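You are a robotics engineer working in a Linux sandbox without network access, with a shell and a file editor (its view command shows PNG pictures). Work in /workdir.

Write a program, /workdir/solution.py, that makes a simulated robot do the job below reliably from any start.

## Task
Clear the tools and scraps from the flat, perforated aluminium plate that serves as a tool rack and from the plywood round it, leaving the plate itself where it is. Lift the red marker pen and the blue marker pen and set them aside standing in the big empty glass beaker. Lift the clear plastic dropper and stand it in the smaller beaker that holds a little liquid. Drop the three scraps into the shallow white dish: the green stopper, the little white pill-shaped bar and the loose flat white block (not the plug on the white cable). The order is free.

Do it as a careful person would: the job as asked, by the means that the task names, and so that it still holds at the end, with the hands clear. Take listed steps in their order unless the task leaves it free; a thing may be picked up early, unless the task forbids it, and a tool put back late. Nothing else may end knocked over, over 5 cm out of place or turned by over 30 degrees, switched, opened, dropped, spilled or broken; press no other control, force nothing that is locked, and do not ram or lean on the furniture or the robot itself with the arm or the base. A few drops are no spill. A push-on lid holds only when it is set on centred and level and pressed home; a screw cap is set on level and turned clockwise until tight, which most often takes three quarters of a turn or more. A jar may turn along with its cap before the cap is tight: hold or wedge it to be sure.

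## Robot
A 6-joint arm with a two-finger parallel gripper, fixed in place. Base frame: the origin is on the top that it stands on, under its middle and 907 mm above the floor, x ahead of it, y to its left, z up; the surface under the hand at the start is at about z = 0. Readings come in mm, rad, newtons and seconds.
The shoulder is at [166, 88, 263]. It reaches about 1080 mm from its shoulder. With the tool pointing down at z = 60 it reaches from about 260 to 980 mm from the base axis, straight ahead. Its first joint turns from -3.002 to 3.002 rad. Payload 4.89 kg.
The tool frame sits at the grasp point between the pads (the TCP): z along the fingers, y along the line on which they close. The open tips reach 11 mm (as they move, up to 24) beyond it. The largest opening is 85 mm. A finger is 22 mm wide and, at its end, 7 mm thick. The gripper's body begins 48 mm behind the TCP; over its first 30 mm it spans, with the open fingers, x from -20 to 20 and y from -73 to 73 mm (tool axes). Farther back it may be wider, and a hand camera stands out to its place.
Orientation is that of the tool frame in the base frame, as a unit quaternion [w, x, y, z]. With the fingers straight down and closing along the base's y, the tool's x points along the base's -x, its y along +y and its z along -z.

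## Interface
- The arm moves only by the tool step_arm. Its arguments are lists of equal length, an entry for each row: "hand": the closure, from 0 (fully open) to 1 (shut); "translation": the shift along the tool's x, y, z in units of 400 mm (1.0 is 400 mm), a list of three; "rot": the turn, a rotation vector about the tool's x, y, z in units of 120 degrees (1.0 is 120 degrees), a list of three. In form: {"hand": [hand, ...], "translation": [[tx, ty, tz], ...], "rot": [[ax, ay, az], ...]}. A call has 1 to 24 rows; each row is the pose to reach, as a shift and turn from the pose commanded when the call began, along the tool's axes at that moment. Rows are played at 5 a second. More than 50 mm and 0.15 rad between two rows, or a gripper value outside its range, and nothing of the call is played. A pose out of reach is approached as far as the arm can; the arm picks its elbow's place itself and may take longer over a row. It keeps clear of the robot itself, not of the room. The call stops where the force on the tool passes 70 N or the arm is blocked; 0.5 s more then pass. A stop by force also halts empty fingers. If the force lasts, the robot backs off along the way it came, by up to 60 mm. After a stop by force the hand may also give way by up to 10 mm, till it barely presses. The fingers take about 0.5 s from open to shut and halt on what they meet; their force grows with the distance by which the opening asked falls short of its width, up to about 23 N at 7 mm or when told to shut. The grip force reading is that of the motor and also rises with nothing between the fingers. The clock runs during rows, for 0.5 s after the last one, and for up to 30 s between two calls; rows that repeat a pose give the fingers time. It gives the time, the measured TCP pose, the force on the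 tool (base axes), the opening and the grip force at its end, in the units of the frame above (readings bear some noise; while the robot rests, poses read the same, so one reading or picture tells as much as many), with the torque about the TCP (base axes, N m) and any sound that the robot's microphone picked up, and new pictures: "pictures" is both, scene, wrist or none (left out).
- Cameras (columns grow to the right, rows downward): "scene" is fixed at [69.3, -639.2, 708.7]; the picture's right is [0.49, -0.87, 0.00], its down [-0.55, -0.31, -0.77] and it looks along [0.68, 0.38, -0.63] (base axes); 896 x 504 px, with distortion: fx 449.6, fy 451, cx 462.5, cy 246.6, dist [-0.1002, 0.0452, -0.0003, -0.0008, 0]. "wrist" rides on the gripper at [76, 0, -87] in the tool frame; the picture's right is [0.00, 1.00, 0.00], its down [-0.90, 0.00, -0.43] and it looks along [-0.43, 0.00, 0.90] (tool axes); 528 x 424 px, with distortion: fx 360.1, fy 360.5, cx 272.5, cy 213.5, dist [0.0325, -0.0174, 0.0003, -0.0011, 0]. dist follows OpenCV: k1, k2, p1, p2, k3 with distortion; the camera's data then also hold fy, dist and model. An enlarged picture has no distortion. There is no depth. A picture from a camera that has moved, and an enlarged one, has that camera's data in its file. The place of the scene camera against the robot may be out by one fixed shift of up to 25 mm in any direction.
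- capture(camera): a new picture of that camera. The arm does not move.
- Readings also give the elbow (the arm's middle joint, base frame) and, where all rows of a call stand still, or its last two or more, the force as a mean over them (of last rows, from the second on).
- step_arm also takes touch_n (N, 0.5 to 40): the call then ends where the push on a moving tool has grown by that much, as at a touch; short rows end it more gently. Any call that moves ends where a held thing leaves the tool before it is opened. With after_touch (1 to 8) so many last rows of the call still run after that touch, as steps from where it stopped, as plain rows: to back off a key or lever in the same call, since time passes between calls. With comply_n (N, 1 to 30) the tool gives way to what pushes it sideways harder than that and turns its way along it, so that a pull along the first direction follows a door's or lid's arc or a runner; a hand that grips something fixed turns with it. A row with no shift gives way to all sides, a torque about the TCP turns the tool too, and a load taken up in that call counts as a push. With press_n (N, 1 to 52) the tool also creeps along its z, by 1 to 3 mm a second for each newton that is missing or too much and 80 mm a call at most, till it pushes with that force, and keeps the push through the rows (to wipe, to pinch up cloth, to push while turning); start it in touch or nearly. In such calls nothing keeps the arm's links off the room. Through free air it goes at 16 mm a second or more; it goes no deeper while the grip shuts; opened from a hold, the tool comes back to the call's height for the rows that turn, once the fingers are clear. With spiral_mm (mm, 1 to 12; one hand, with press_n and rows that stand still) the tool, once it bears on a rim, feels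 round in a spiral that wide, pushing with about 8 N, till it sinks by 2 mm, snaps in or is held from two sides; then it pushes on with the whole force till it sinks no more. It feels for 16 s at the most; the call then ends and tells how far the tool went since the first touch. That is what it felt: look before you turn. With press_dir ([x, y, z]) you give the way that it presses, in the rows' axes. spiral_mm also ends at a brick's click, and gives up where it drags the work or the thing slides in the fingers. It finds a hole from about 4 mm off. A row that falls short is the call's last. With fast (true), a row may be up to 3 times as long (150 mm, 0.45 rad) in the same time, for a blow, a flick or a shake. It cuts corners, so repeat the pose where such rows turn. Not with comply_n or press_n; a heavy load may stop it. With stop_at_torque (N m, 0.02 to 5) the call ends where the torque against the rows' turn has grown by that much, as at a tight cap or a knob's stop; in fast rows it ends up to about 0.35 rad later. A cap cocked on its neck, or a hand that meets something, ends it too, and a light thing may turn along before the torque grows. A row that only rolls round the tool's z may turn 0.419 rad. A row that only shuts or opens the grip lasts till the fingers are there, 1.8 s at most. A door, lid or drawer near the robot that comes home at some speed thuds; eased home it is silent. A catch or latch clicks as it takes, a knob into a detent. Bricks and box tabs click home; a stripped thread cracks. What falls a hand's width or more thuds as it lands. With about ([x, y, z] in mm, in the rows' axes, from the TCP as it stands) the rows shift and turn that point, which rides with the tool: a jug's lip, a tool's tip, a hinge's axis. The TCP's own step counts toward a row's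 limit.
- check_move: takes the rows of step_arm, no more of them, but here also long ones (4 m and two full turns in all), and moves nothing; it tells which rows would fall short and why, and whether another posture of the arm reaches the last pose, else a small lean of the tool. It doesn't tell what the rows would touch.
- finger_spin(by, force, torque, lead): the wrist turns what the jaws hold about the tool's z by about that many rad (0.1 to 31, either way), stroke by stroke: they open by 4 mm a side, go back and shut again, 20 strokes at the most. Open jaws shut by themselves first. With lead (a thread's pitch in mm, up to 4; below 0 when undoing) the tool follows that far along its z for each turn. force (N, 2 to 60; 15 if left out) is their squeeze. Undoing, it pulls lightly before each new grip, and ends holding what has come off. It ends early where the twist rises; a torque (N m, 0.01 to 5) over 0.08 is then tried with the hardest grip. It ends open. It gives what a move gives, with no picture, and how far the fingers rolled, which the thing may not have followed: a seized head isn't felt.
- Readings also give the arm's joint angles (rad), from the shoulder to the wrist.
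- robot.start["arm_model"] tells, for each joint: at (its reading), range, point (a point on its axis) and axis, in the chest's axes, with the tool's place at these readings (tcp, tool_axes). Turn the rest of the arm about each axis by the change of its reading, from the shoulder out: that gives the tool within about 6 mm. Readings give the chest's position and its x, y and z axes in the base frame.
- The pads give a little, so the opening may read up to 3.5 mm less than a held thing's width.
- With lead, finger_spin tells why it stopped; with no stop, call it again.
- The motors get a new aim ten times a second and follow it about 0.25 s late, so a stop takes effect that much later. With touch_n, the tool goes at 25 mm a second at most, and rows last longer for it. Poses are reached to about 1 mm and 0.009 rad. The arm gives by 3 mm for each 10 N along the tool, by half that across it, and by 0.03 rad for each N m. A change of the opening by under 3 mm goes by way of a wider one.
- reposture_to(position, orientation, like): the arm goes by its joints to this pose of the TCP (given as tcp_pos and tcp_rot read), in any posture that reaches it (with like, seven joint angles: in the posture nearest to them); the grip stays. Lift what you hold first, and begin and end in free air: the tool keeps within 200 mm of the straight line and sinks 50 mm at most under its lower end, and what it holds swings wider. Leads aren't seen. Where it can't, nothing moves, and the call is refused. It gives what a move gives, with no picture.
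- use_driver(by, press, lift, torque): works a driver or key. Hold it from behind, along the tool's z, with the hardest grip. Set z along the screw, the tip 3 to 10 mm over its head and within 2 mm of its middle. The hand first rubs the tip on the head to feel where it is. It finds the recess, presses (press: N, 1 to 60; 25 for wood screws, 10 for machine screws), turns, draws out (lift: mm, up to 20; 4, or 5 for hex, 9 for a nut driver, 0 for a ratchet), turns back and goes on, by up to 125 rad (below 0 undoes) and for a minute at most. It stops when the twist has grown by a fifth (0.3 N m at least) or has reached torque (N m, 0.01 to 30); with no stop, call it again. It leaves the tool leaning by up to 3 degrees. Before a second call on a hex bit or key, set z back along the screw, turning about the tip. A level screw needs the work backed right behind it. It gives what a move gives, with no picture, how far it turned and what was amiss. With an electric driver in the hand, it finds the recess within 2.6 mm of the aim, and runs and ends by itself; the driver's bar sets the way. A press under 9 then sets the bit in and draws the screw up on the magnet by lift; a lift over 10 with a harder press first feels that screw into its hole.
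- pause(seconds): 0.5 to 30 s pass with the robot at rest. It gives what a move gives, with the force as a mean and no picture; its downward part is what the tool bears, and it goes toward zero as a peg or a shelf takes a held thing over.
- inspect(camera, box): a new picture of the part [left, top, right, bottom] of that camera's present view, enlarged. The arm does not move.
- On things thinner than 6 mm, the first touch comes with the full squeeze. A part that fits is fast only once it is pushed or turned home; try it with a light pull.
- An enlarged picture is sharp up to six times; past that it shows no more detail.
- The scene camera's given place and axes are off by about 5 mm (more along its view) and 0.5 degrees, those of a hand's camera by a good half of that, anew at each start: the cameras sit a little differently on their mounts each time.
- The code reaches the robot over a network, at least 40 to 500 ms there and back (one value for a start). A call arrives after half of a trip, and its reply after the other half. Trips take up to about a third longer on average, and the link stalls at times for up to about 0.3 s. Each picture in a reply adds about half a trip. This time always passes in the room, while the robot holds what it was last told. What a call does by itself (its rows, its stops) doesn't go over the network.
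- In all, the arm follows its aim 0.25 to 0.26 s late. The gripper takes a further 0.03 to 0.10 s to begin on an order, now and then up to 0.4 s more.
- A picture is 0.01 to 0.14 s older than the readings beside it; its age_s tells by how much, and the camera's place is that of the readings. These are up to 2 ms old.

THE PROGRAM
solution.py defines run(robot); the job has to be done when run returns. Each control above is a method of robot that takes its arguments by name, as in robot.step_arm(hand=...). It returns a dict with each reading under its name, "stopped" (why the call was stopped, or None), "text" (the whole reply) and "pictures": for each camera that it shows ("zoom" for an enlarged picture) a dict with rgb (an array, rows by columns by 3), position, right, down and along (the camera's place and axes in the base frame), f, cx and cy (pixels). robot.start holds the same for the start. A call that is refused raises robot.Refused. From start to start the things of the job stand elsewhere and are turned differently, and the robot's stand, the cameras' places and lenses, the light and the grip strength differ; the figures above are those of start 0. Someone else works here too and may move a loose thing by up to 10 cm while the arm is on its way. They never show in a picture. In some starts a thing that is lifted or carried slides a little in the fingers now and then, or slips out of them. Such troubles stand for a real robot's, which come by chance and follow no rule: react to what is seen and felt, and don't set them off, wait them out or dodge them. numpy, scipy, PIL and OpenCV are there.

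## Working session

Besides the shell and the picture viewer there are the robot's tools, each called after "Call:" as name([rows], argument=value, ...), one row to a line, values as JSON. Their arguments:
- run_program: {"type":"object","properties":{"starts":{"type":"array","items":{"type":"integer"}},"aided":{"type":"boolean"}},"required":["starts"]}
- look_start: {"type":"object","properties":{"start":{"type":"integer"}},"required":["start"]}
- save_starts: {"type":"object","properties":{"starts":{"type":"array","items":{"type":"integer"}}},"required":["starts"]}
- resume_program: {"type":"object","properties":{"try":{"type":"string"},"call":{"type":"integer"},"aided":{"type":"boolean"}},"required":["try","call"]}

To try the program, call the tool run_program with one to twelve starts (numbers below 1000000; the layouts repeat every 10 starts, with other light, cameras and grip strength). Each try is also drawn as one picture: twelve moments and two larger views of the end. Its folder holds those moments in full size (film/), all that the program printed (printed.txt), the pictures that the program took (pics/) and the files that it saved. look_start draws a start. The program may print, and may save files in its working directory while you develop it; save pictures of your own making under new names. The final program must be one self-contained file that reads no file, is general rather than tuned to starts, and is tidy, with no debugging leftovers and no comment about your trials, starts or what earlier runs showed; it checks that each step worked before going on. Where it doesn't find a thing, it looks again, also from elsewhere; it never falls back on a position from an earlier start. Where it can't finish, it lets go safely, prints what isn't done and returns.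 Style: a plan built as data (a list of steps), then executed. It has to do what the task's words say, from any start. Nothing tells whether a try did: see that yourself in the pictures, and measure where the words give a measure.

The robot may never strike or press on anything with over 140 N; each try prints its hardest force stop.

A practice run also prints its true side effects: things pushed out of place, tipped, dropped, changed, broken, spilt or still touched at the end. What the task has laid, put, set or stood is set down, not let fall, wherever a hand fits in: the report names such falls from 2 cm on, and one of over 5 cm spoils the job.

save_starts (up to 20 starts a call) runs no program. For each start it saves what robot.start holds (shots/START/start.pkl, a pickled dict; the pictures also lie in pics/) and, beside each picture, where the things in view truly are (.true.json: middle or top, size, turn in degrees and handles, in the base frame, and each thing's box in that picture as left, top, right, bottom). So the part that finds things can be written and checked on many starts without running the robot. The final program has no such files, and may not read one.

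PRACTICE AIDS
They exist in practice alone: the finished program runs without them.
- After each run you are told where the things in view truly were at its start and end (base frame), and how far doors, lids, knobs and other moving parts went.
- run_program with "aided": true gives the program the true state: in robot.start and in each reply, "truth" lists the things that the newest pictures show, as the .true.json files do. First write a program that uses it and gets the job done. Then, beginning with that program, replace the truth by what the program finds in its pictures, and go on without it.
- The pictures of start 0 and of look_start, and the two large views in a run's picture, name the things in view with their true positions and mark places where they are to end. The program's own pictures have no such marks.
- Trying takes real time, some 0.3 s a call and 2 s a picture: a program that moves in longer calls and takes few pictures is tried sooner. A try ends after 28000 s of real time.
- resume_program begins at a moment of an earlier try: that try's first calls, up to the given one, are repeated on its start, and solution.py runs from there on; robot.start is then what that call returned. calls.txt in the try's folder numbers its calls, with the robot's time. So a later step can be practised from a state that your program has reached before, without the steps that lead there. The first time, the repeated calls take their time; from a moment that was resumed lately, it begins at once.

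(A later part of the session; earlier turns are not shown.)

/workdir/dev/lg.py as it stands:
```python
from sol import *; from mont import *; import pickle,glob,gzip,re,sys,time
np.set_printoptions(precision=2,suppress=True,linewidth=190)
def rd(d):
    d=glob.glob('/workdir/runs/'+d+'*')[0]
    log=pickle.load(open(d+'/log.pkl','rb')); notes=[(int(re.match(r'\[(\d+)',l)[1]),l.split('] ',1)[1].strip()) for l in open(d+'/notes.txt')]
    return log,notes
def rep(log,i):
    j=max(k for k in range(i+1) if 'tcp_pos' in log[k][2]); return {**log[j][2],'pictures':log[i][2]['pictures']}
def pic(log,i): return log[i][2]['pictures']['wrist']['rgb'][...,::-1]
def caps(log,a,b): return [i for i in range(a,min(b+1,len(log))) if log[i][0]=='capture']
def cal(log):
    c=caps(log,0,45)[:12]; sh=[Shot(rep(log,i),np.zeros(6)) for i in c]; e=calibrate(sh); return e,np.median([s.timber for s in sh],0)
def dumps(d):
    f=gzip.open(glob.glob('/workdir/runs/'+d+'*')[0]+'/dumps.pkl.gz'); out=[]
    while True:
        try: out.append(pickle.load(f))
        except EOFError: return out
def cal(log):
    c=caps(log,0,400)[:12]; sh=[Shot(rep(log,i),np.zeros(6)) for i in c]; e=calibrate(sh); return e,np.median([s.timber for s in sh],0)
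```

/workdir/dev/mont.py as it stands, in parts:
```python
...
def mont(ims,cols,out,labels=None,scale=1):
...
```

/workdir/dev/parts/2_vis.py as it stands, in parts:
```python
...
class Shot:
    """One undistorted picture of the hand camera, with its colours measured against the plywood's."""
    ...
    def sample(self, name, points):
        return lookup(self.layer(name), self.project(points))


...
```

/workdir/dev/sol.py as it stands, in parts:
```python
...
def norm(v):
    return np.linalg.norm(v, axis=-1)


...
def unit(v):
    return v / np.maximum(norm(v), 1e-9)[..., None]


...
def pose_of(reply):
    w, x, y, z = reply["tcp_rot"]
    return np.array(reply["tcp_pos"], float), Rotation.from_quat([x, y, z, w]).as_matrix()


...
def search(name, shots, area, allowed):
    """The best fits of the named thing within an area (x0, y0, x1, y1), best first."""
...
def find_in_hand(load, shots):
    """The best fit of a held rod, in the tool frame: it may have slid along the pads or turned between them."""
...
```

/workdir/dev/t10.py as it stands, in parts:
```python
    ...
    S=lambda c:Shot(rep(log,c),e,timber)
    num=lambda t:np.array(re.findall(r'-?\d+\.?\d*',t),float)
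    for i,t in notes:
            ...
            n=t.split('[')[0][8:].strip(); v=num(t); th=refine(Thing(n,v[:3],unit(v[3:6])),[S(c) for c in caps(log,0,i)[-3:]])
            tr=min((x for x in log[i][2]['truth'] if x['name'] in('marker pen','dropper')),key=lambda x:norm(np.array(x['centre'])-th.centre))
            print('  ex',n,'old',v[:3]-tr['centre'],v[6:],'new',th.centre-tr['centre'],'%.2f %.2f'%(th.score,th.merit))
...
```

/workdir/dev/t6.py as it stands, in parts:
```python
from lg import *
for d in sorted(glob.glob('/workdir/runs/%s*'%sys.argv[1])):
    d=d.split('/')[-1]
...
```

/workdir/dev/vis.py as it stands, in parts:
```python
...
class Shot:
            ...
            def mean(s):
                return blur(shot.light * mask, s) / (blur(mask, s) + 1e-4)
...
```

View /workdir/dev/m0.png

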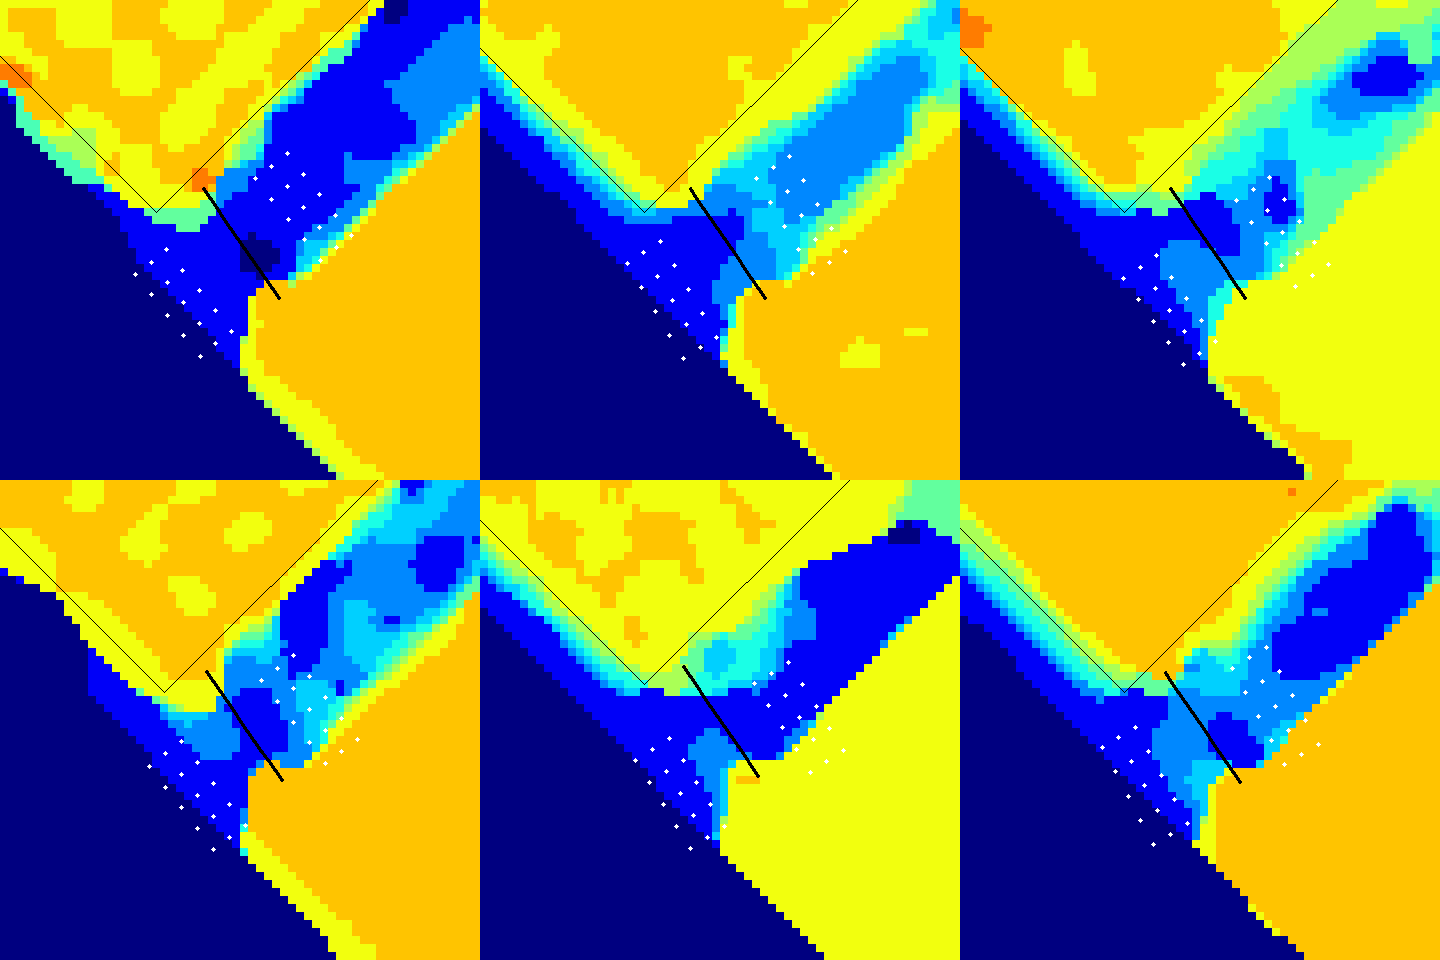

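View /workdir/dev/m1.png

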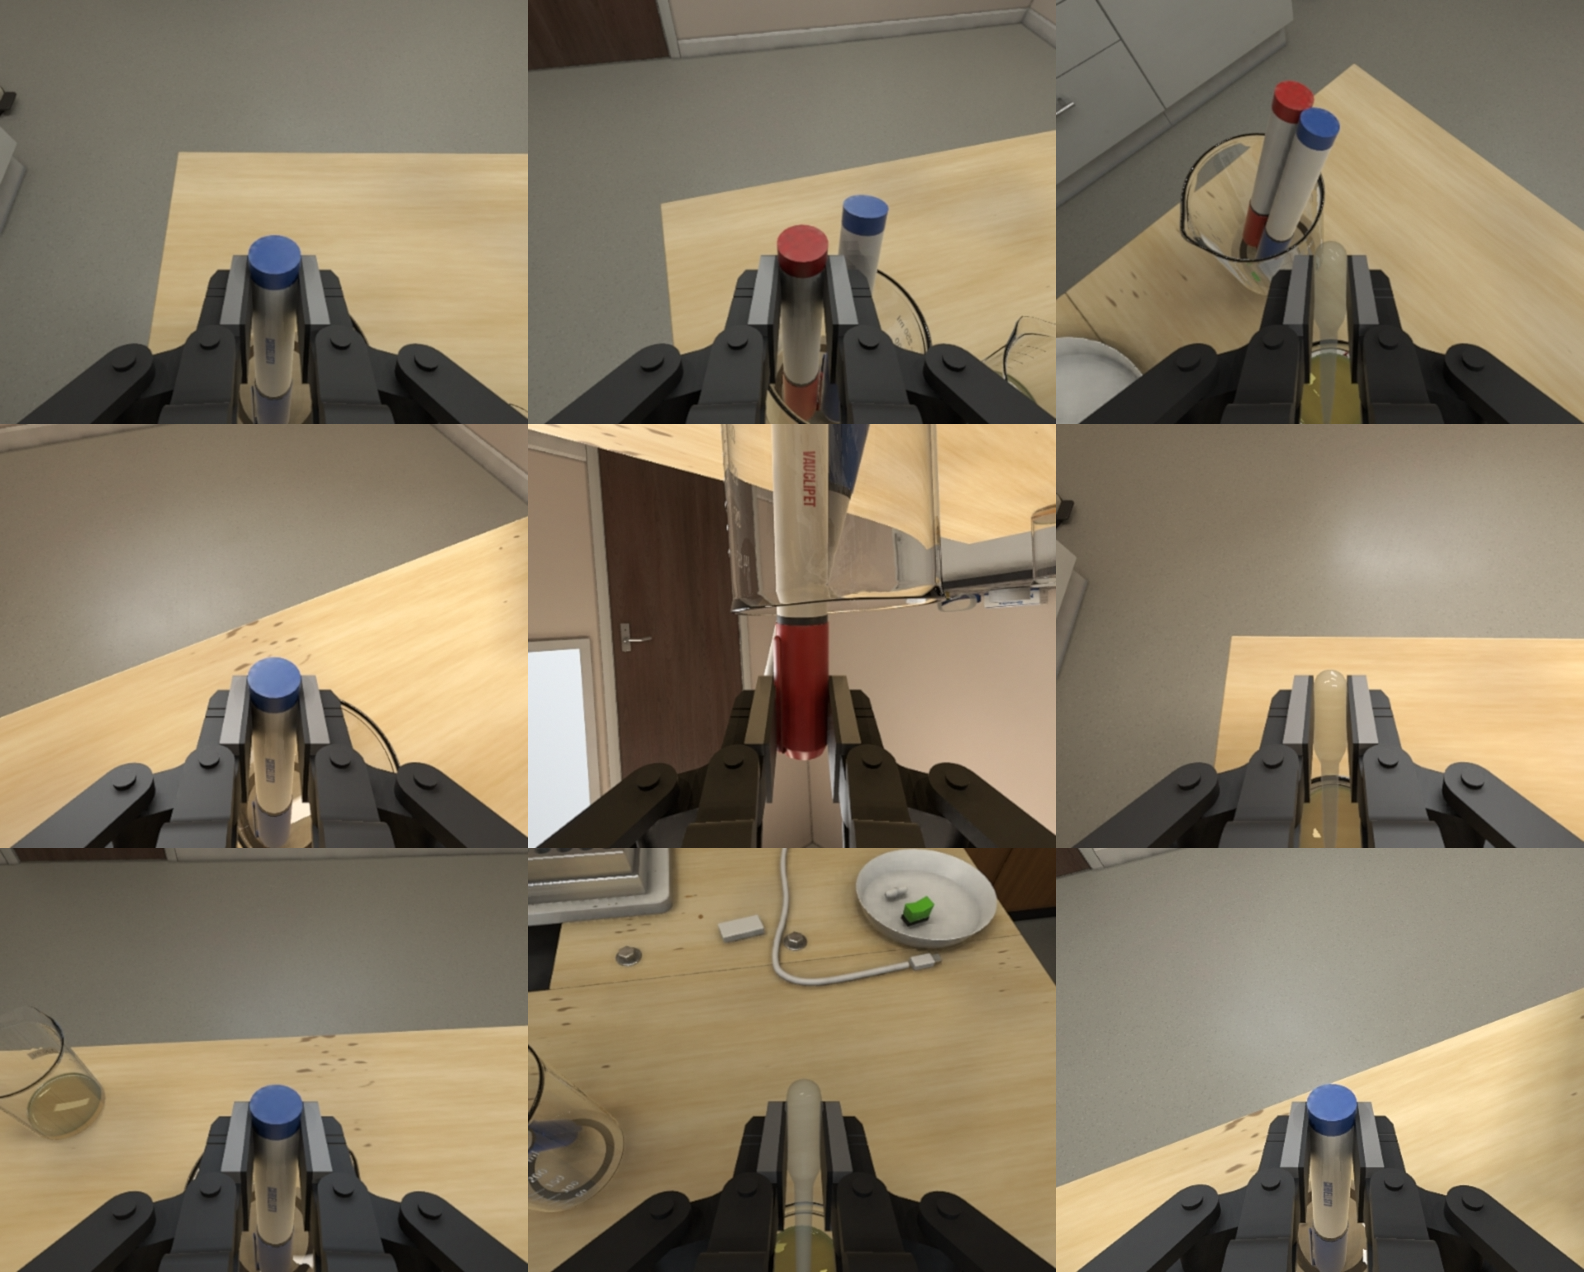

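```bash
cd /workdir/dev && for n in bar block dropper "small beaker" stopper; do echo $n; for s in 12 17 20 22 24 26 27; do grep -m1 "find $n" ../runs/009_start$s/notes.txt | grep -oE "\), [0-9.]+" | tr -d '),\n'; echo -n " |"; done; echo; done; grep -h "confirm dropper" ../runs/009*/notes.txt | awk '{print $NF}' | tr '\n' ' '; echo; grep -hE "confirm (red|blue)" ../runs/009*/notes.txt | awk '{print $NF}' | tr '\n' ' '; echo
cat > t12.py <<'E'
from lg import *
for d in sorted(glob.glob('/workdir/runs/%s*'%sys.argv[1])):
    d=d.split('/')[-1]; log,notes=rd(d)
    for e in dumps(d):
        if e[1]=='hand' and (e[2].name=='dropper' or len(sys.argv)>2):
            i,_,load,err,timber,n=e; cs=caps(log,0,i)[-n:]; sh=[Shot(rep(log,c),err,timber,masked=False) for c in cs]; p,R=sh[-1].hand
            tr=[x for x in log[cs[-1]][2]['truth'] if x['name'] in('marker pen','dropper') and norm(np.array(x['centre'])-p)<90]
            tr=((np.array(min(tr,key=lambda x:norm(np.array(x['centre'])-p))['centre'])-p)@R) if tr else np.nan
            f=lambda h:'%s %.2f'%((h.centre-tr).round(0),h.score)
            print(d[-2:],i,load.name,'prior',(load.centre-tr).round(0),'all',f(find_in_hand(load,sh)),'each' if n>1 else '',*([f(find_in_hand(load,[s])) for s in sh] if n>1 else []),flush=True)
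E
python t12.py 009
```

```text
bar
 0.84 0.63 0.56 | 0.92 0.66 0.56 | 0.82 0.64 0.54 | 0.89 0.6 0.55 | 0.91 0.65 0.59 | 0.86 0.69 0.62 | 0.91 0.63 0.62 |
block
 0.92 0.46 0.45 | 0.94 0.46 0.4 | 0.9 0.41 0.35 | 0.94 0.47 0.43 | 0.92 0.46 0.45 | 0.9 0.39 0.35 | 0.91 0.44 0.41 |
dropper
 0.76 0.63 0.31 | 0.77 0.44 0.38 | 0.8 0.8 0.48 | 0.67 0.55 0.4 | 0.72 0.43 0.33 | 0.85 0.48 0.39 | 0.75 0.75 0.74 |
small beaker
 0.66 0.45 0.45 | 0.63 0.45 0.43 | 0.59 0.43 0.41 | 0.58 0.44 0.42 | 0.66 0.51 0.51 | 0.64 0.43 0.42 | 0.67 0.45 0.42 |
stopper
 0.4 0.4 0.4 | 0.53 0.53 0.52 | 0.72 0.71 | 0.55 0.55 0.53 | 0.67 0.67 0.52 | 0.5 0.49 0.39 | 0.43 0.41 0.37 |
0.28) 0.56) 0.56) 0.3) 0.83) 0.81) 0.44) 
0.55) 0.04) 0.55) 0.47) 0.04) 0.57) 0.28) 0.44) 0.35) 0.04) 0.34) 0.46) 0.39) 0.04) 0.36) 0.19) 0.36) 0.04) 0.32) 0.35) 0.35) 0.04) 0.34) 0.33) 0.53) 0.07) 0.52) 0.47) 
12 234 dropper prior [ 2. -0.  2.] all [-1.  0.  2.] 0.76 
12 245 dropper prior [-1. -0.  3.] all [-11.   0.   5.] 0.69 each [-11.  -0.   5.] 0.71 [-10.  -0.   5.] 0.61 [-15.   0.   6.] 0.75
12 256 dropper prior [-11.   0.   5.] all [-15.   0.   6.] 0.75 each [-14.   0.   5.] 0.77 [-17.   0.   6.] 0.69 [-16.   0.   6.] 0.82
17 226 dropper prior [ 1.  2. -0.] all [-2.  1. -1.] 0.77 
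17 237 dropper prior [-3. -0. -2.] all [-4.  1. -0.] 0.79 each [-4.  1. -0.] 0.77 [-5.  0. -0.] 0.78 [-3.  1. -0.] 0.82
20 235 dropper prior [ 0. -1.  0.] all [-0. -1.  1.] 0.77 
20 246 dropper prior [ 0. -2.  0.] all [-1. -2.  1.] 0.78 each [-0. -2.  0.] 0.72 [-0. -2.  1.] 0.80 [-4. -2.  1.] 0.82
22 234 dropper prior [ 2. -1.  4.] all [-0.  0.  6.] 0.45 
22 245 dropper prior [33. -0. 33.] all [31. -0. 32.] 0.56 each [32. -0. 32.] 0.60 [32. -0. 32.] 0.52 [31. -0. 32.] 0.58
24 243 dropper prior [ 1. -0.  2.] all [ -7.   0. -19.] 0.13 
24 254 dropper prior [ 1. -0.  2.] all [0. 0. 2.] 0.79 each [1. 0. 2.] 0.76 [0. 0. 2.] 0.78 [-0.  0.  2.] 0.84
26 257 dropper prior [ 2. -1.  2.] all [ -6.  -1. -16.] 0.13 
26 268 dropper prior [ 2. -2.  3.] all [-0. -1.  3.] 0.76 each [-0. -1.  3.] 0.79 [-0. -1.  3.] 0.71 [-0. -1.  3.] 0.83
27 257 dropper prior [1. 1. 0.] all [-2.  1. -0.] 0.72 
27 268 dropper prior [-2.  1. -1.] all [-4.  1. -0.] 0.67 each [-4.  1. -1.] 0.65 [-6.  1.  0.] 0.66 [-3.  1. -0.] 0.76
```

```bash
cd /workdir/dev && cat > t13.py <<'E'
from lg import *
for d in sorted(glob.glob('/workdir/runs/009*'))[1:]:
    d=d.split('/')[-1]; log,notes=rd(d); e,timber=cal(log); out=[]
    for i,t in [x for x in notes if x[1].startswith('examine')][:6]:
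        cs=caps(log,0,i)[-3:]; sh=[Shot(rep(log,c),e,timber) for c in cs]; c=np.array(re.findall(r'-?\d+\.?\d*',t)[:3],float)
        tr=[np.array(x['centre']) for k in cs for x in log[k][2]['truth'] if x['name'] in('large stir bar','weighing boat')]
        rr=[20 if x['name']=='large stir bar' else 68 for k in cs for x in log[k][2]['truth'] if x['name'] in('large stir bar','weighing boat')]
        f=search('bar',sh,np.tile(c[:2],2)+[-130,-130,130,130],lambda g:np.all([np.isfinite(g[:,0])]+[norm((g-x)[:,:2])>r for x,r in zip(tr,rr)],0))
        if f: out.append('%s %.2f'%(f[0].centre.round(),f[0].merit))
    print(d[-2:],*out,flush=True)
E
python t13.py; grep -h "examine bar" ../runs/00[679]*/notes.txt | awk '{print $NF}' | sort -n | tr '\n' ' '
```

```text
17 [ 824. -223.   10.] 0.58 [ 802. -181.    4.] 0.33 [ 833. -337.   21.] 0.43 [ 835. -337.   20.] 0.48 [ 572. -326.    4.] 0.54 [ 799. -184.    3.] 0.37
20 [ 672. -185.   16.] 0.57 [ 535. -364.    4.] 0.58 [ 788. -258.   10.] 0.59 [ 788. -270.   10.] 0.61 [ 788. -258.    9.] 0.58 [ 517. -190.   19.] 0.57
22 [ 810. -238.   23.] 0.47 [ 573. -323.    3.] 0.45 [ 850. -139.   -0.] 0.49 [ 834. -245.   11.] 0.49 [ 801. -180.    5.] 0.39 [ 783. -191.    4.] 0.31
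24 [ 879. -375.   21.] 0.41 [ 571. -403.    4.] 0.52 [ 804. -244.   -3.] 0.53 [ 824. -294.   10.] 0.55 [ 818. -179.   20.] 0.47 [ 712. -301.    3.] 0.35
26 [ 788. -259.   11.] 0.61 [ 537. -360.    4.] 0.52 [ 788. -270.   10.] 0.61 [ 787. -258.    9.] 0.61 [728. -78.   8.] 0.44 [ 700. -252.    4.] 0.34
27 [ 823. -223.    9.] 0.57 [ 807. -177.    4.] 0.35 [ 833. -338.   20.] 0.45 [ 834. -336.   15.] 0.51 [ 571. -329.    4.] 0.57 [ 777. -196.    2.] 0.35
0.14 0.17 0.61 0.62 0.64 0.64 0.68 0.76 0.77 0.78 0.79 0.83 0.84 0.84 0.85 0.86 0.87 0.88 0.88 0.88 0.88 0.89 0.89 0.89 0.9 0.91 0.91 0.92 0.92 0.92 0.92 
```

```bash
cd /workdir/dev && sed -n '/grasp dropper/,+12p' ../runs/009_start22/notes.txt | cut -c1-210; cat > t8.py <<'E'
from lg import *
log,notes=rd('009_start22')
cs=caps(log,222,262)
for c in cs:
    p,R=pose_of(rep(log,c)); print(c,p,[(x['centre'],((x['centre']-p)@R).round()) for x in log[c][2]['truth'] if x['name']=='dropper'])
mont([pic(log,c) for c in cs[:9]],3,'m0.png',cs)
E
python t8.py
```

```text
[221 364s] grasp dropper [ 760.9 -259.3   28.6] [-0.68 -0.68 -0.26] [ 0.18  0.18 -0.97] gap 22.5 sink 4.6 cost 1.1 (-63, -45, 12.7, False, 1, 0.0, 0.38)
[225 370s] hover dropper [-0.  -0.3 -0.1] 0.97 of 0.92 gap 21.9
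[227 376s] lowered -2.0 True [-0.2, 0.2, 1.1] 21.9
[229 378s] shut 12.8 28.5 [-0.2, 0.0, -0.3] tipz 0.5
[234 388s] sight small beaker [ 450.2 -572.2   36.5] [ 1.1 -1.2  0. ] 0.64
[234 388s] in hand [-61.5   0.   41.7] [-0.95 -0.    0.3 ] -> [-28.6  -0.   75.9] [-0.54  0.    0.84] 0.49
[234 388s] placing [[ 387. -573.  242.] [ 387. -573.  214.] [ 389. -574.  197.] [ 412. -573.  152.]] [-0.09 -0.09 -0.99] [ 0.46  0.02 -0.89] 0.1
[245 397s] over beaker [-1.7 -0.6  0. ] 0.47
[245 397s] in hand [-28.6  -0.   75.9] [-0.54  0.    0.84] -> [-30.3   0.1  74.3] [-0.56  0.01  0.83] 0.55
[247 405s] lowered -4.0 False [-0.1, -0.2, 0.3] 12.8
[260 420s] confirm dropper (array([ 433., -573.,   82.]), array([ 0.16,  0.31, -0.94]), 0.3, 0.3)
[270 430s] examine bar [ 969.3 -243.3    5.2] [0.83 0.56 0.  ] 0.95 0.88
[270 430s] grasp bar [ 966.9 -248.7   27.8] [-0.81 -0.48 -0.34] [ 0.21  0.29 -0.93] gap 21.8 sink 3.2 cost 12.3 (-10, 10, 8.5, False, 0, 0.0, 0.0)
225 [ 762.2 -259.1   69. ] [([811.0, -210.0, 7.0], array([-51.,   1.,  78.]))]
234 [ 490.3 -537.   188.7] [([544.0, -520.0, 140.0], array([-64.,   1.,  38.]))]
239 [ 380.1 -528.7  239.6] [([437.0, -522.0, 191.0], array([-62.,   0.,  43.]))]
242 [ 394.  -618.7  245.6] [([451.0, -612.0, 196.0], array([-62.,  -0.,  43.]))]
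245 [ 386.1 -573.2  240.3] [([443.0, -566.0, 191.0], array([-62.,   0.,  43.]))]
254 [ 532.5 -513.3  205.9] [([471.0, -566.0, 79.0], array([-12.,  -8., 150.]))]
257 [ 432.2 -477.8  235.9] [([471.0, -566.0, 79.0], array([-33.,  -8., 181.]))]
260 [ 442.2 -586.2  235.2] [([471.0, -566.0, 79.0], array([-24.,  -9., 158.]))]
```

View /workdir/dev/m0.png

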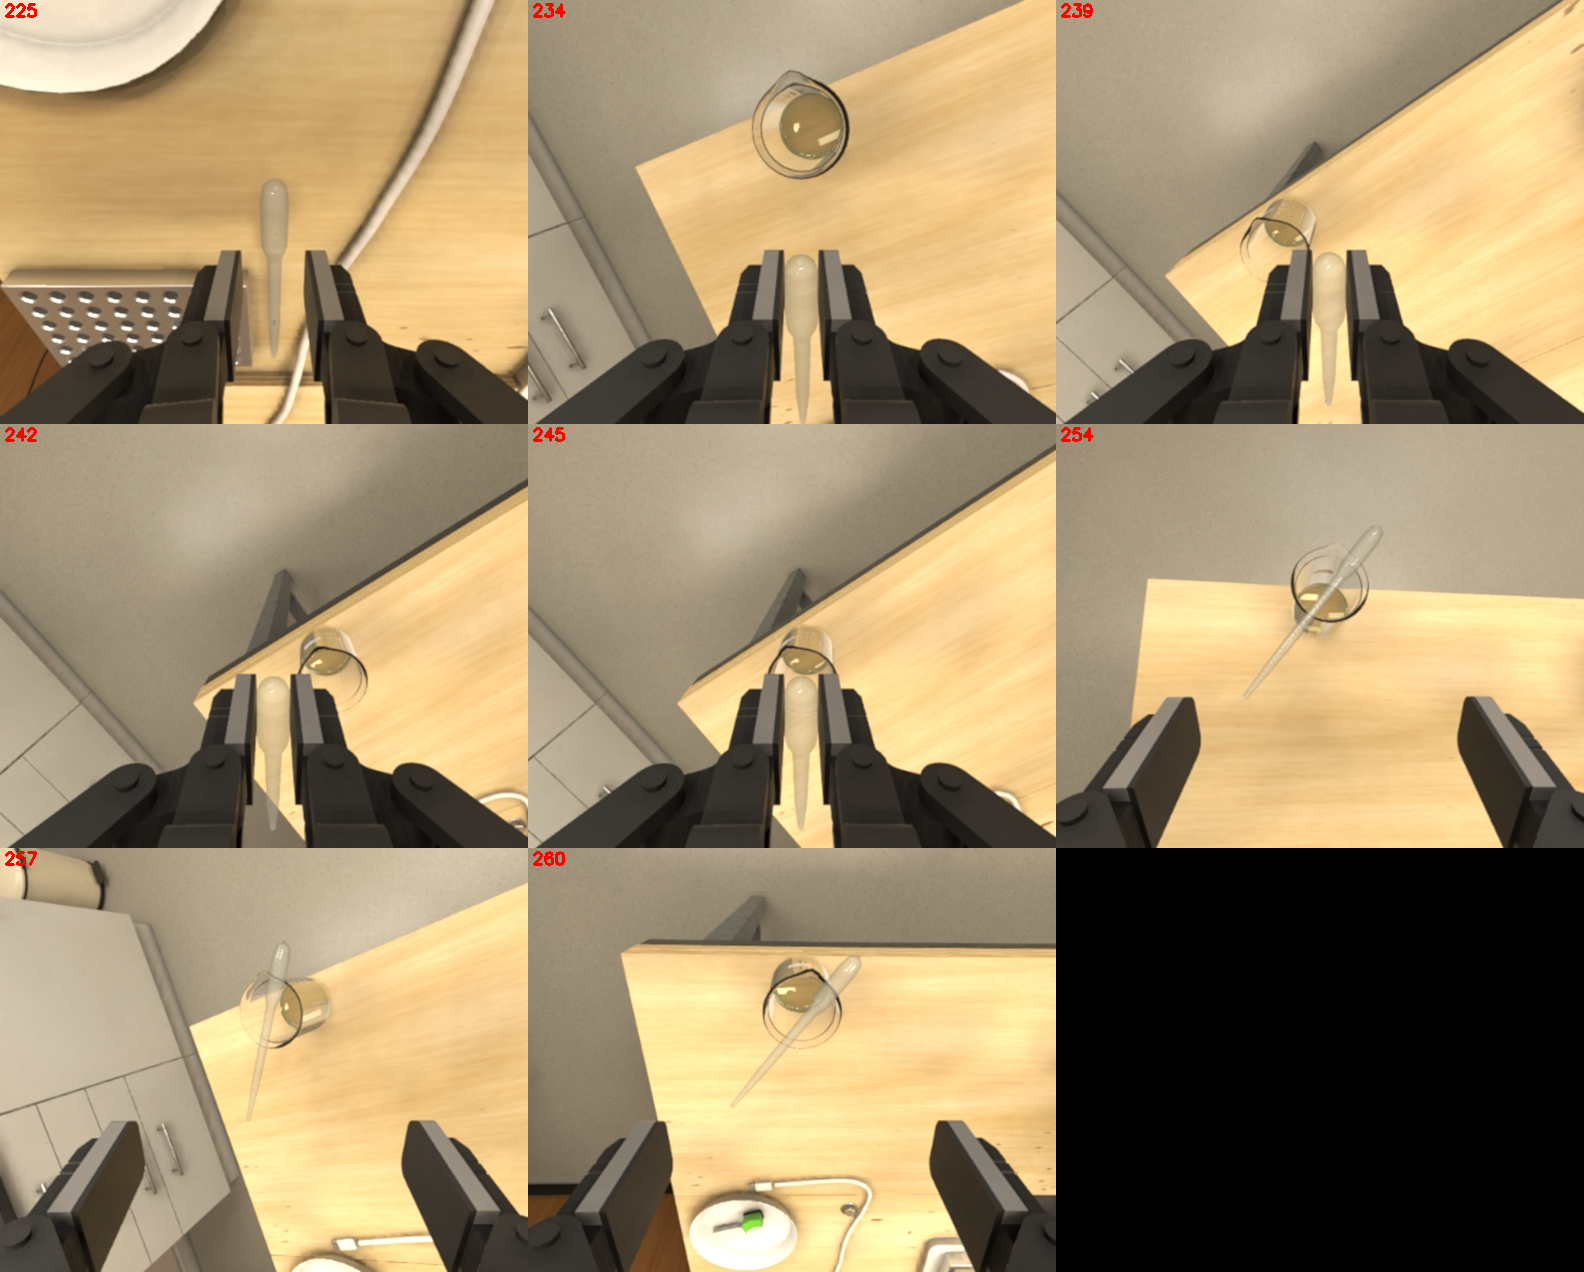

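```bash
cd /workdir/dev && for f in ../runs/009*/notes.txt; do grep -A2 "in hand" $f | grep lowered | awk '{printf "%s %s %s| ", $4,$5,$8}'; echo; done; cat > t14.py <<'E'
from lg import *
acc=[]; us=np.arange(-85,86,1.0); vs=np.arange(-10,10.1,0.25)
for d in sorted(glob.glob('/workdir/runs/009*')):
    d=d.split('/')[-1]; log,notes=rd(d); e,timber=cal(log)
    for x in dumps(d):
        if x[1]=='grasp' and x[2].name=='dropper':
            th=x[2]
            for c in caps(log,0,x[0])[-3:]:
                s=Shot(rep(log,c),e,timber); ac=unit(np.cross(s.eye-th.centre,th.axis))
                P=th.centre+us[:,None,None]*th.axis+vs[None,:,None]*ac
                acc.append(s.sample('grey',P)[...,0])
A=np.median(acc,0)
for u,row in zip(us[::5],A[::5]):
    top=row[38:43].mean(); print(int(u),'%.2f'%top,'%.1f'%(np.clip((row-np.median(row[[0,1,2,-1,-2,-3]]))/max(top,.3),0,1).sum()*.25),end=' | ')
cv2.imwrite('m0.png',np.vstack([cv2.resize(np.uint8(np.clip(a.T*120+40,0,255)),None,fx=8,fy=2) for a in [A]+acc[::3]]))
E
python t14.py
```

```text
4.4 True 0.6]| 0.3 True 0.7]| -3.1 False 0.4]| 
3.1 True 0.0]| -0.6 True 0.4]| -0.4 True 0.7]| 
3.2 True 1.0]| 1.7 True 1.3]| -0.5 True 1.3]| 
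2.6 True -0.3]| 0.5 True 0.4]| -4.0 False 0.3]| 
1.6 True 0.7]| -2.1 True 0.9]| 0.1 True -0.4]| 
3.9 True 0.3]| 0.3 True 0.1]| 0.1 True 0.1]| 
4.0 True 0.3]| 0.5 True 1.0]| -3.1 True 0.5]| 
-85 0.03 2.6 | -80 0.10 1.8 | -75 1.20 6.0 | -70 1.59 10.7 | -65 1.61 11.8 | -60 1.60 12.3 | -55 1.62 12.5 | -50 1.66 12.4 | -45 1.61 12.7 | -40 1.62 12.4 | -35 1.60 11.4 | -30 1.61 8.8 | -25 1.65 6.3 | -20 1.66 6.4 | -15 1.66 6.1 | -10 1.62 6.1 | -5 1.64 6.3 | 0 1.63 7.2 | 5 1.69 6.3 | 10 1.65 7.1 | 15 1.67 6.8 | 20 1.68 7.1 | 25 1.65 7.1 | 30 1.64 6.8 | 35 1.55 7.0 | 40 1.83 6.4 | 45 1.83 5.9 | 50 1.70 5.9 | 55 1.63 5.6 | 60 1.53 5.1 | 65 1.49 5.0 | 70 1.45 4.2 | 75 1.40 4.0 | 80 0.30 3.9 | 85 -0.08 2.5 | 
```

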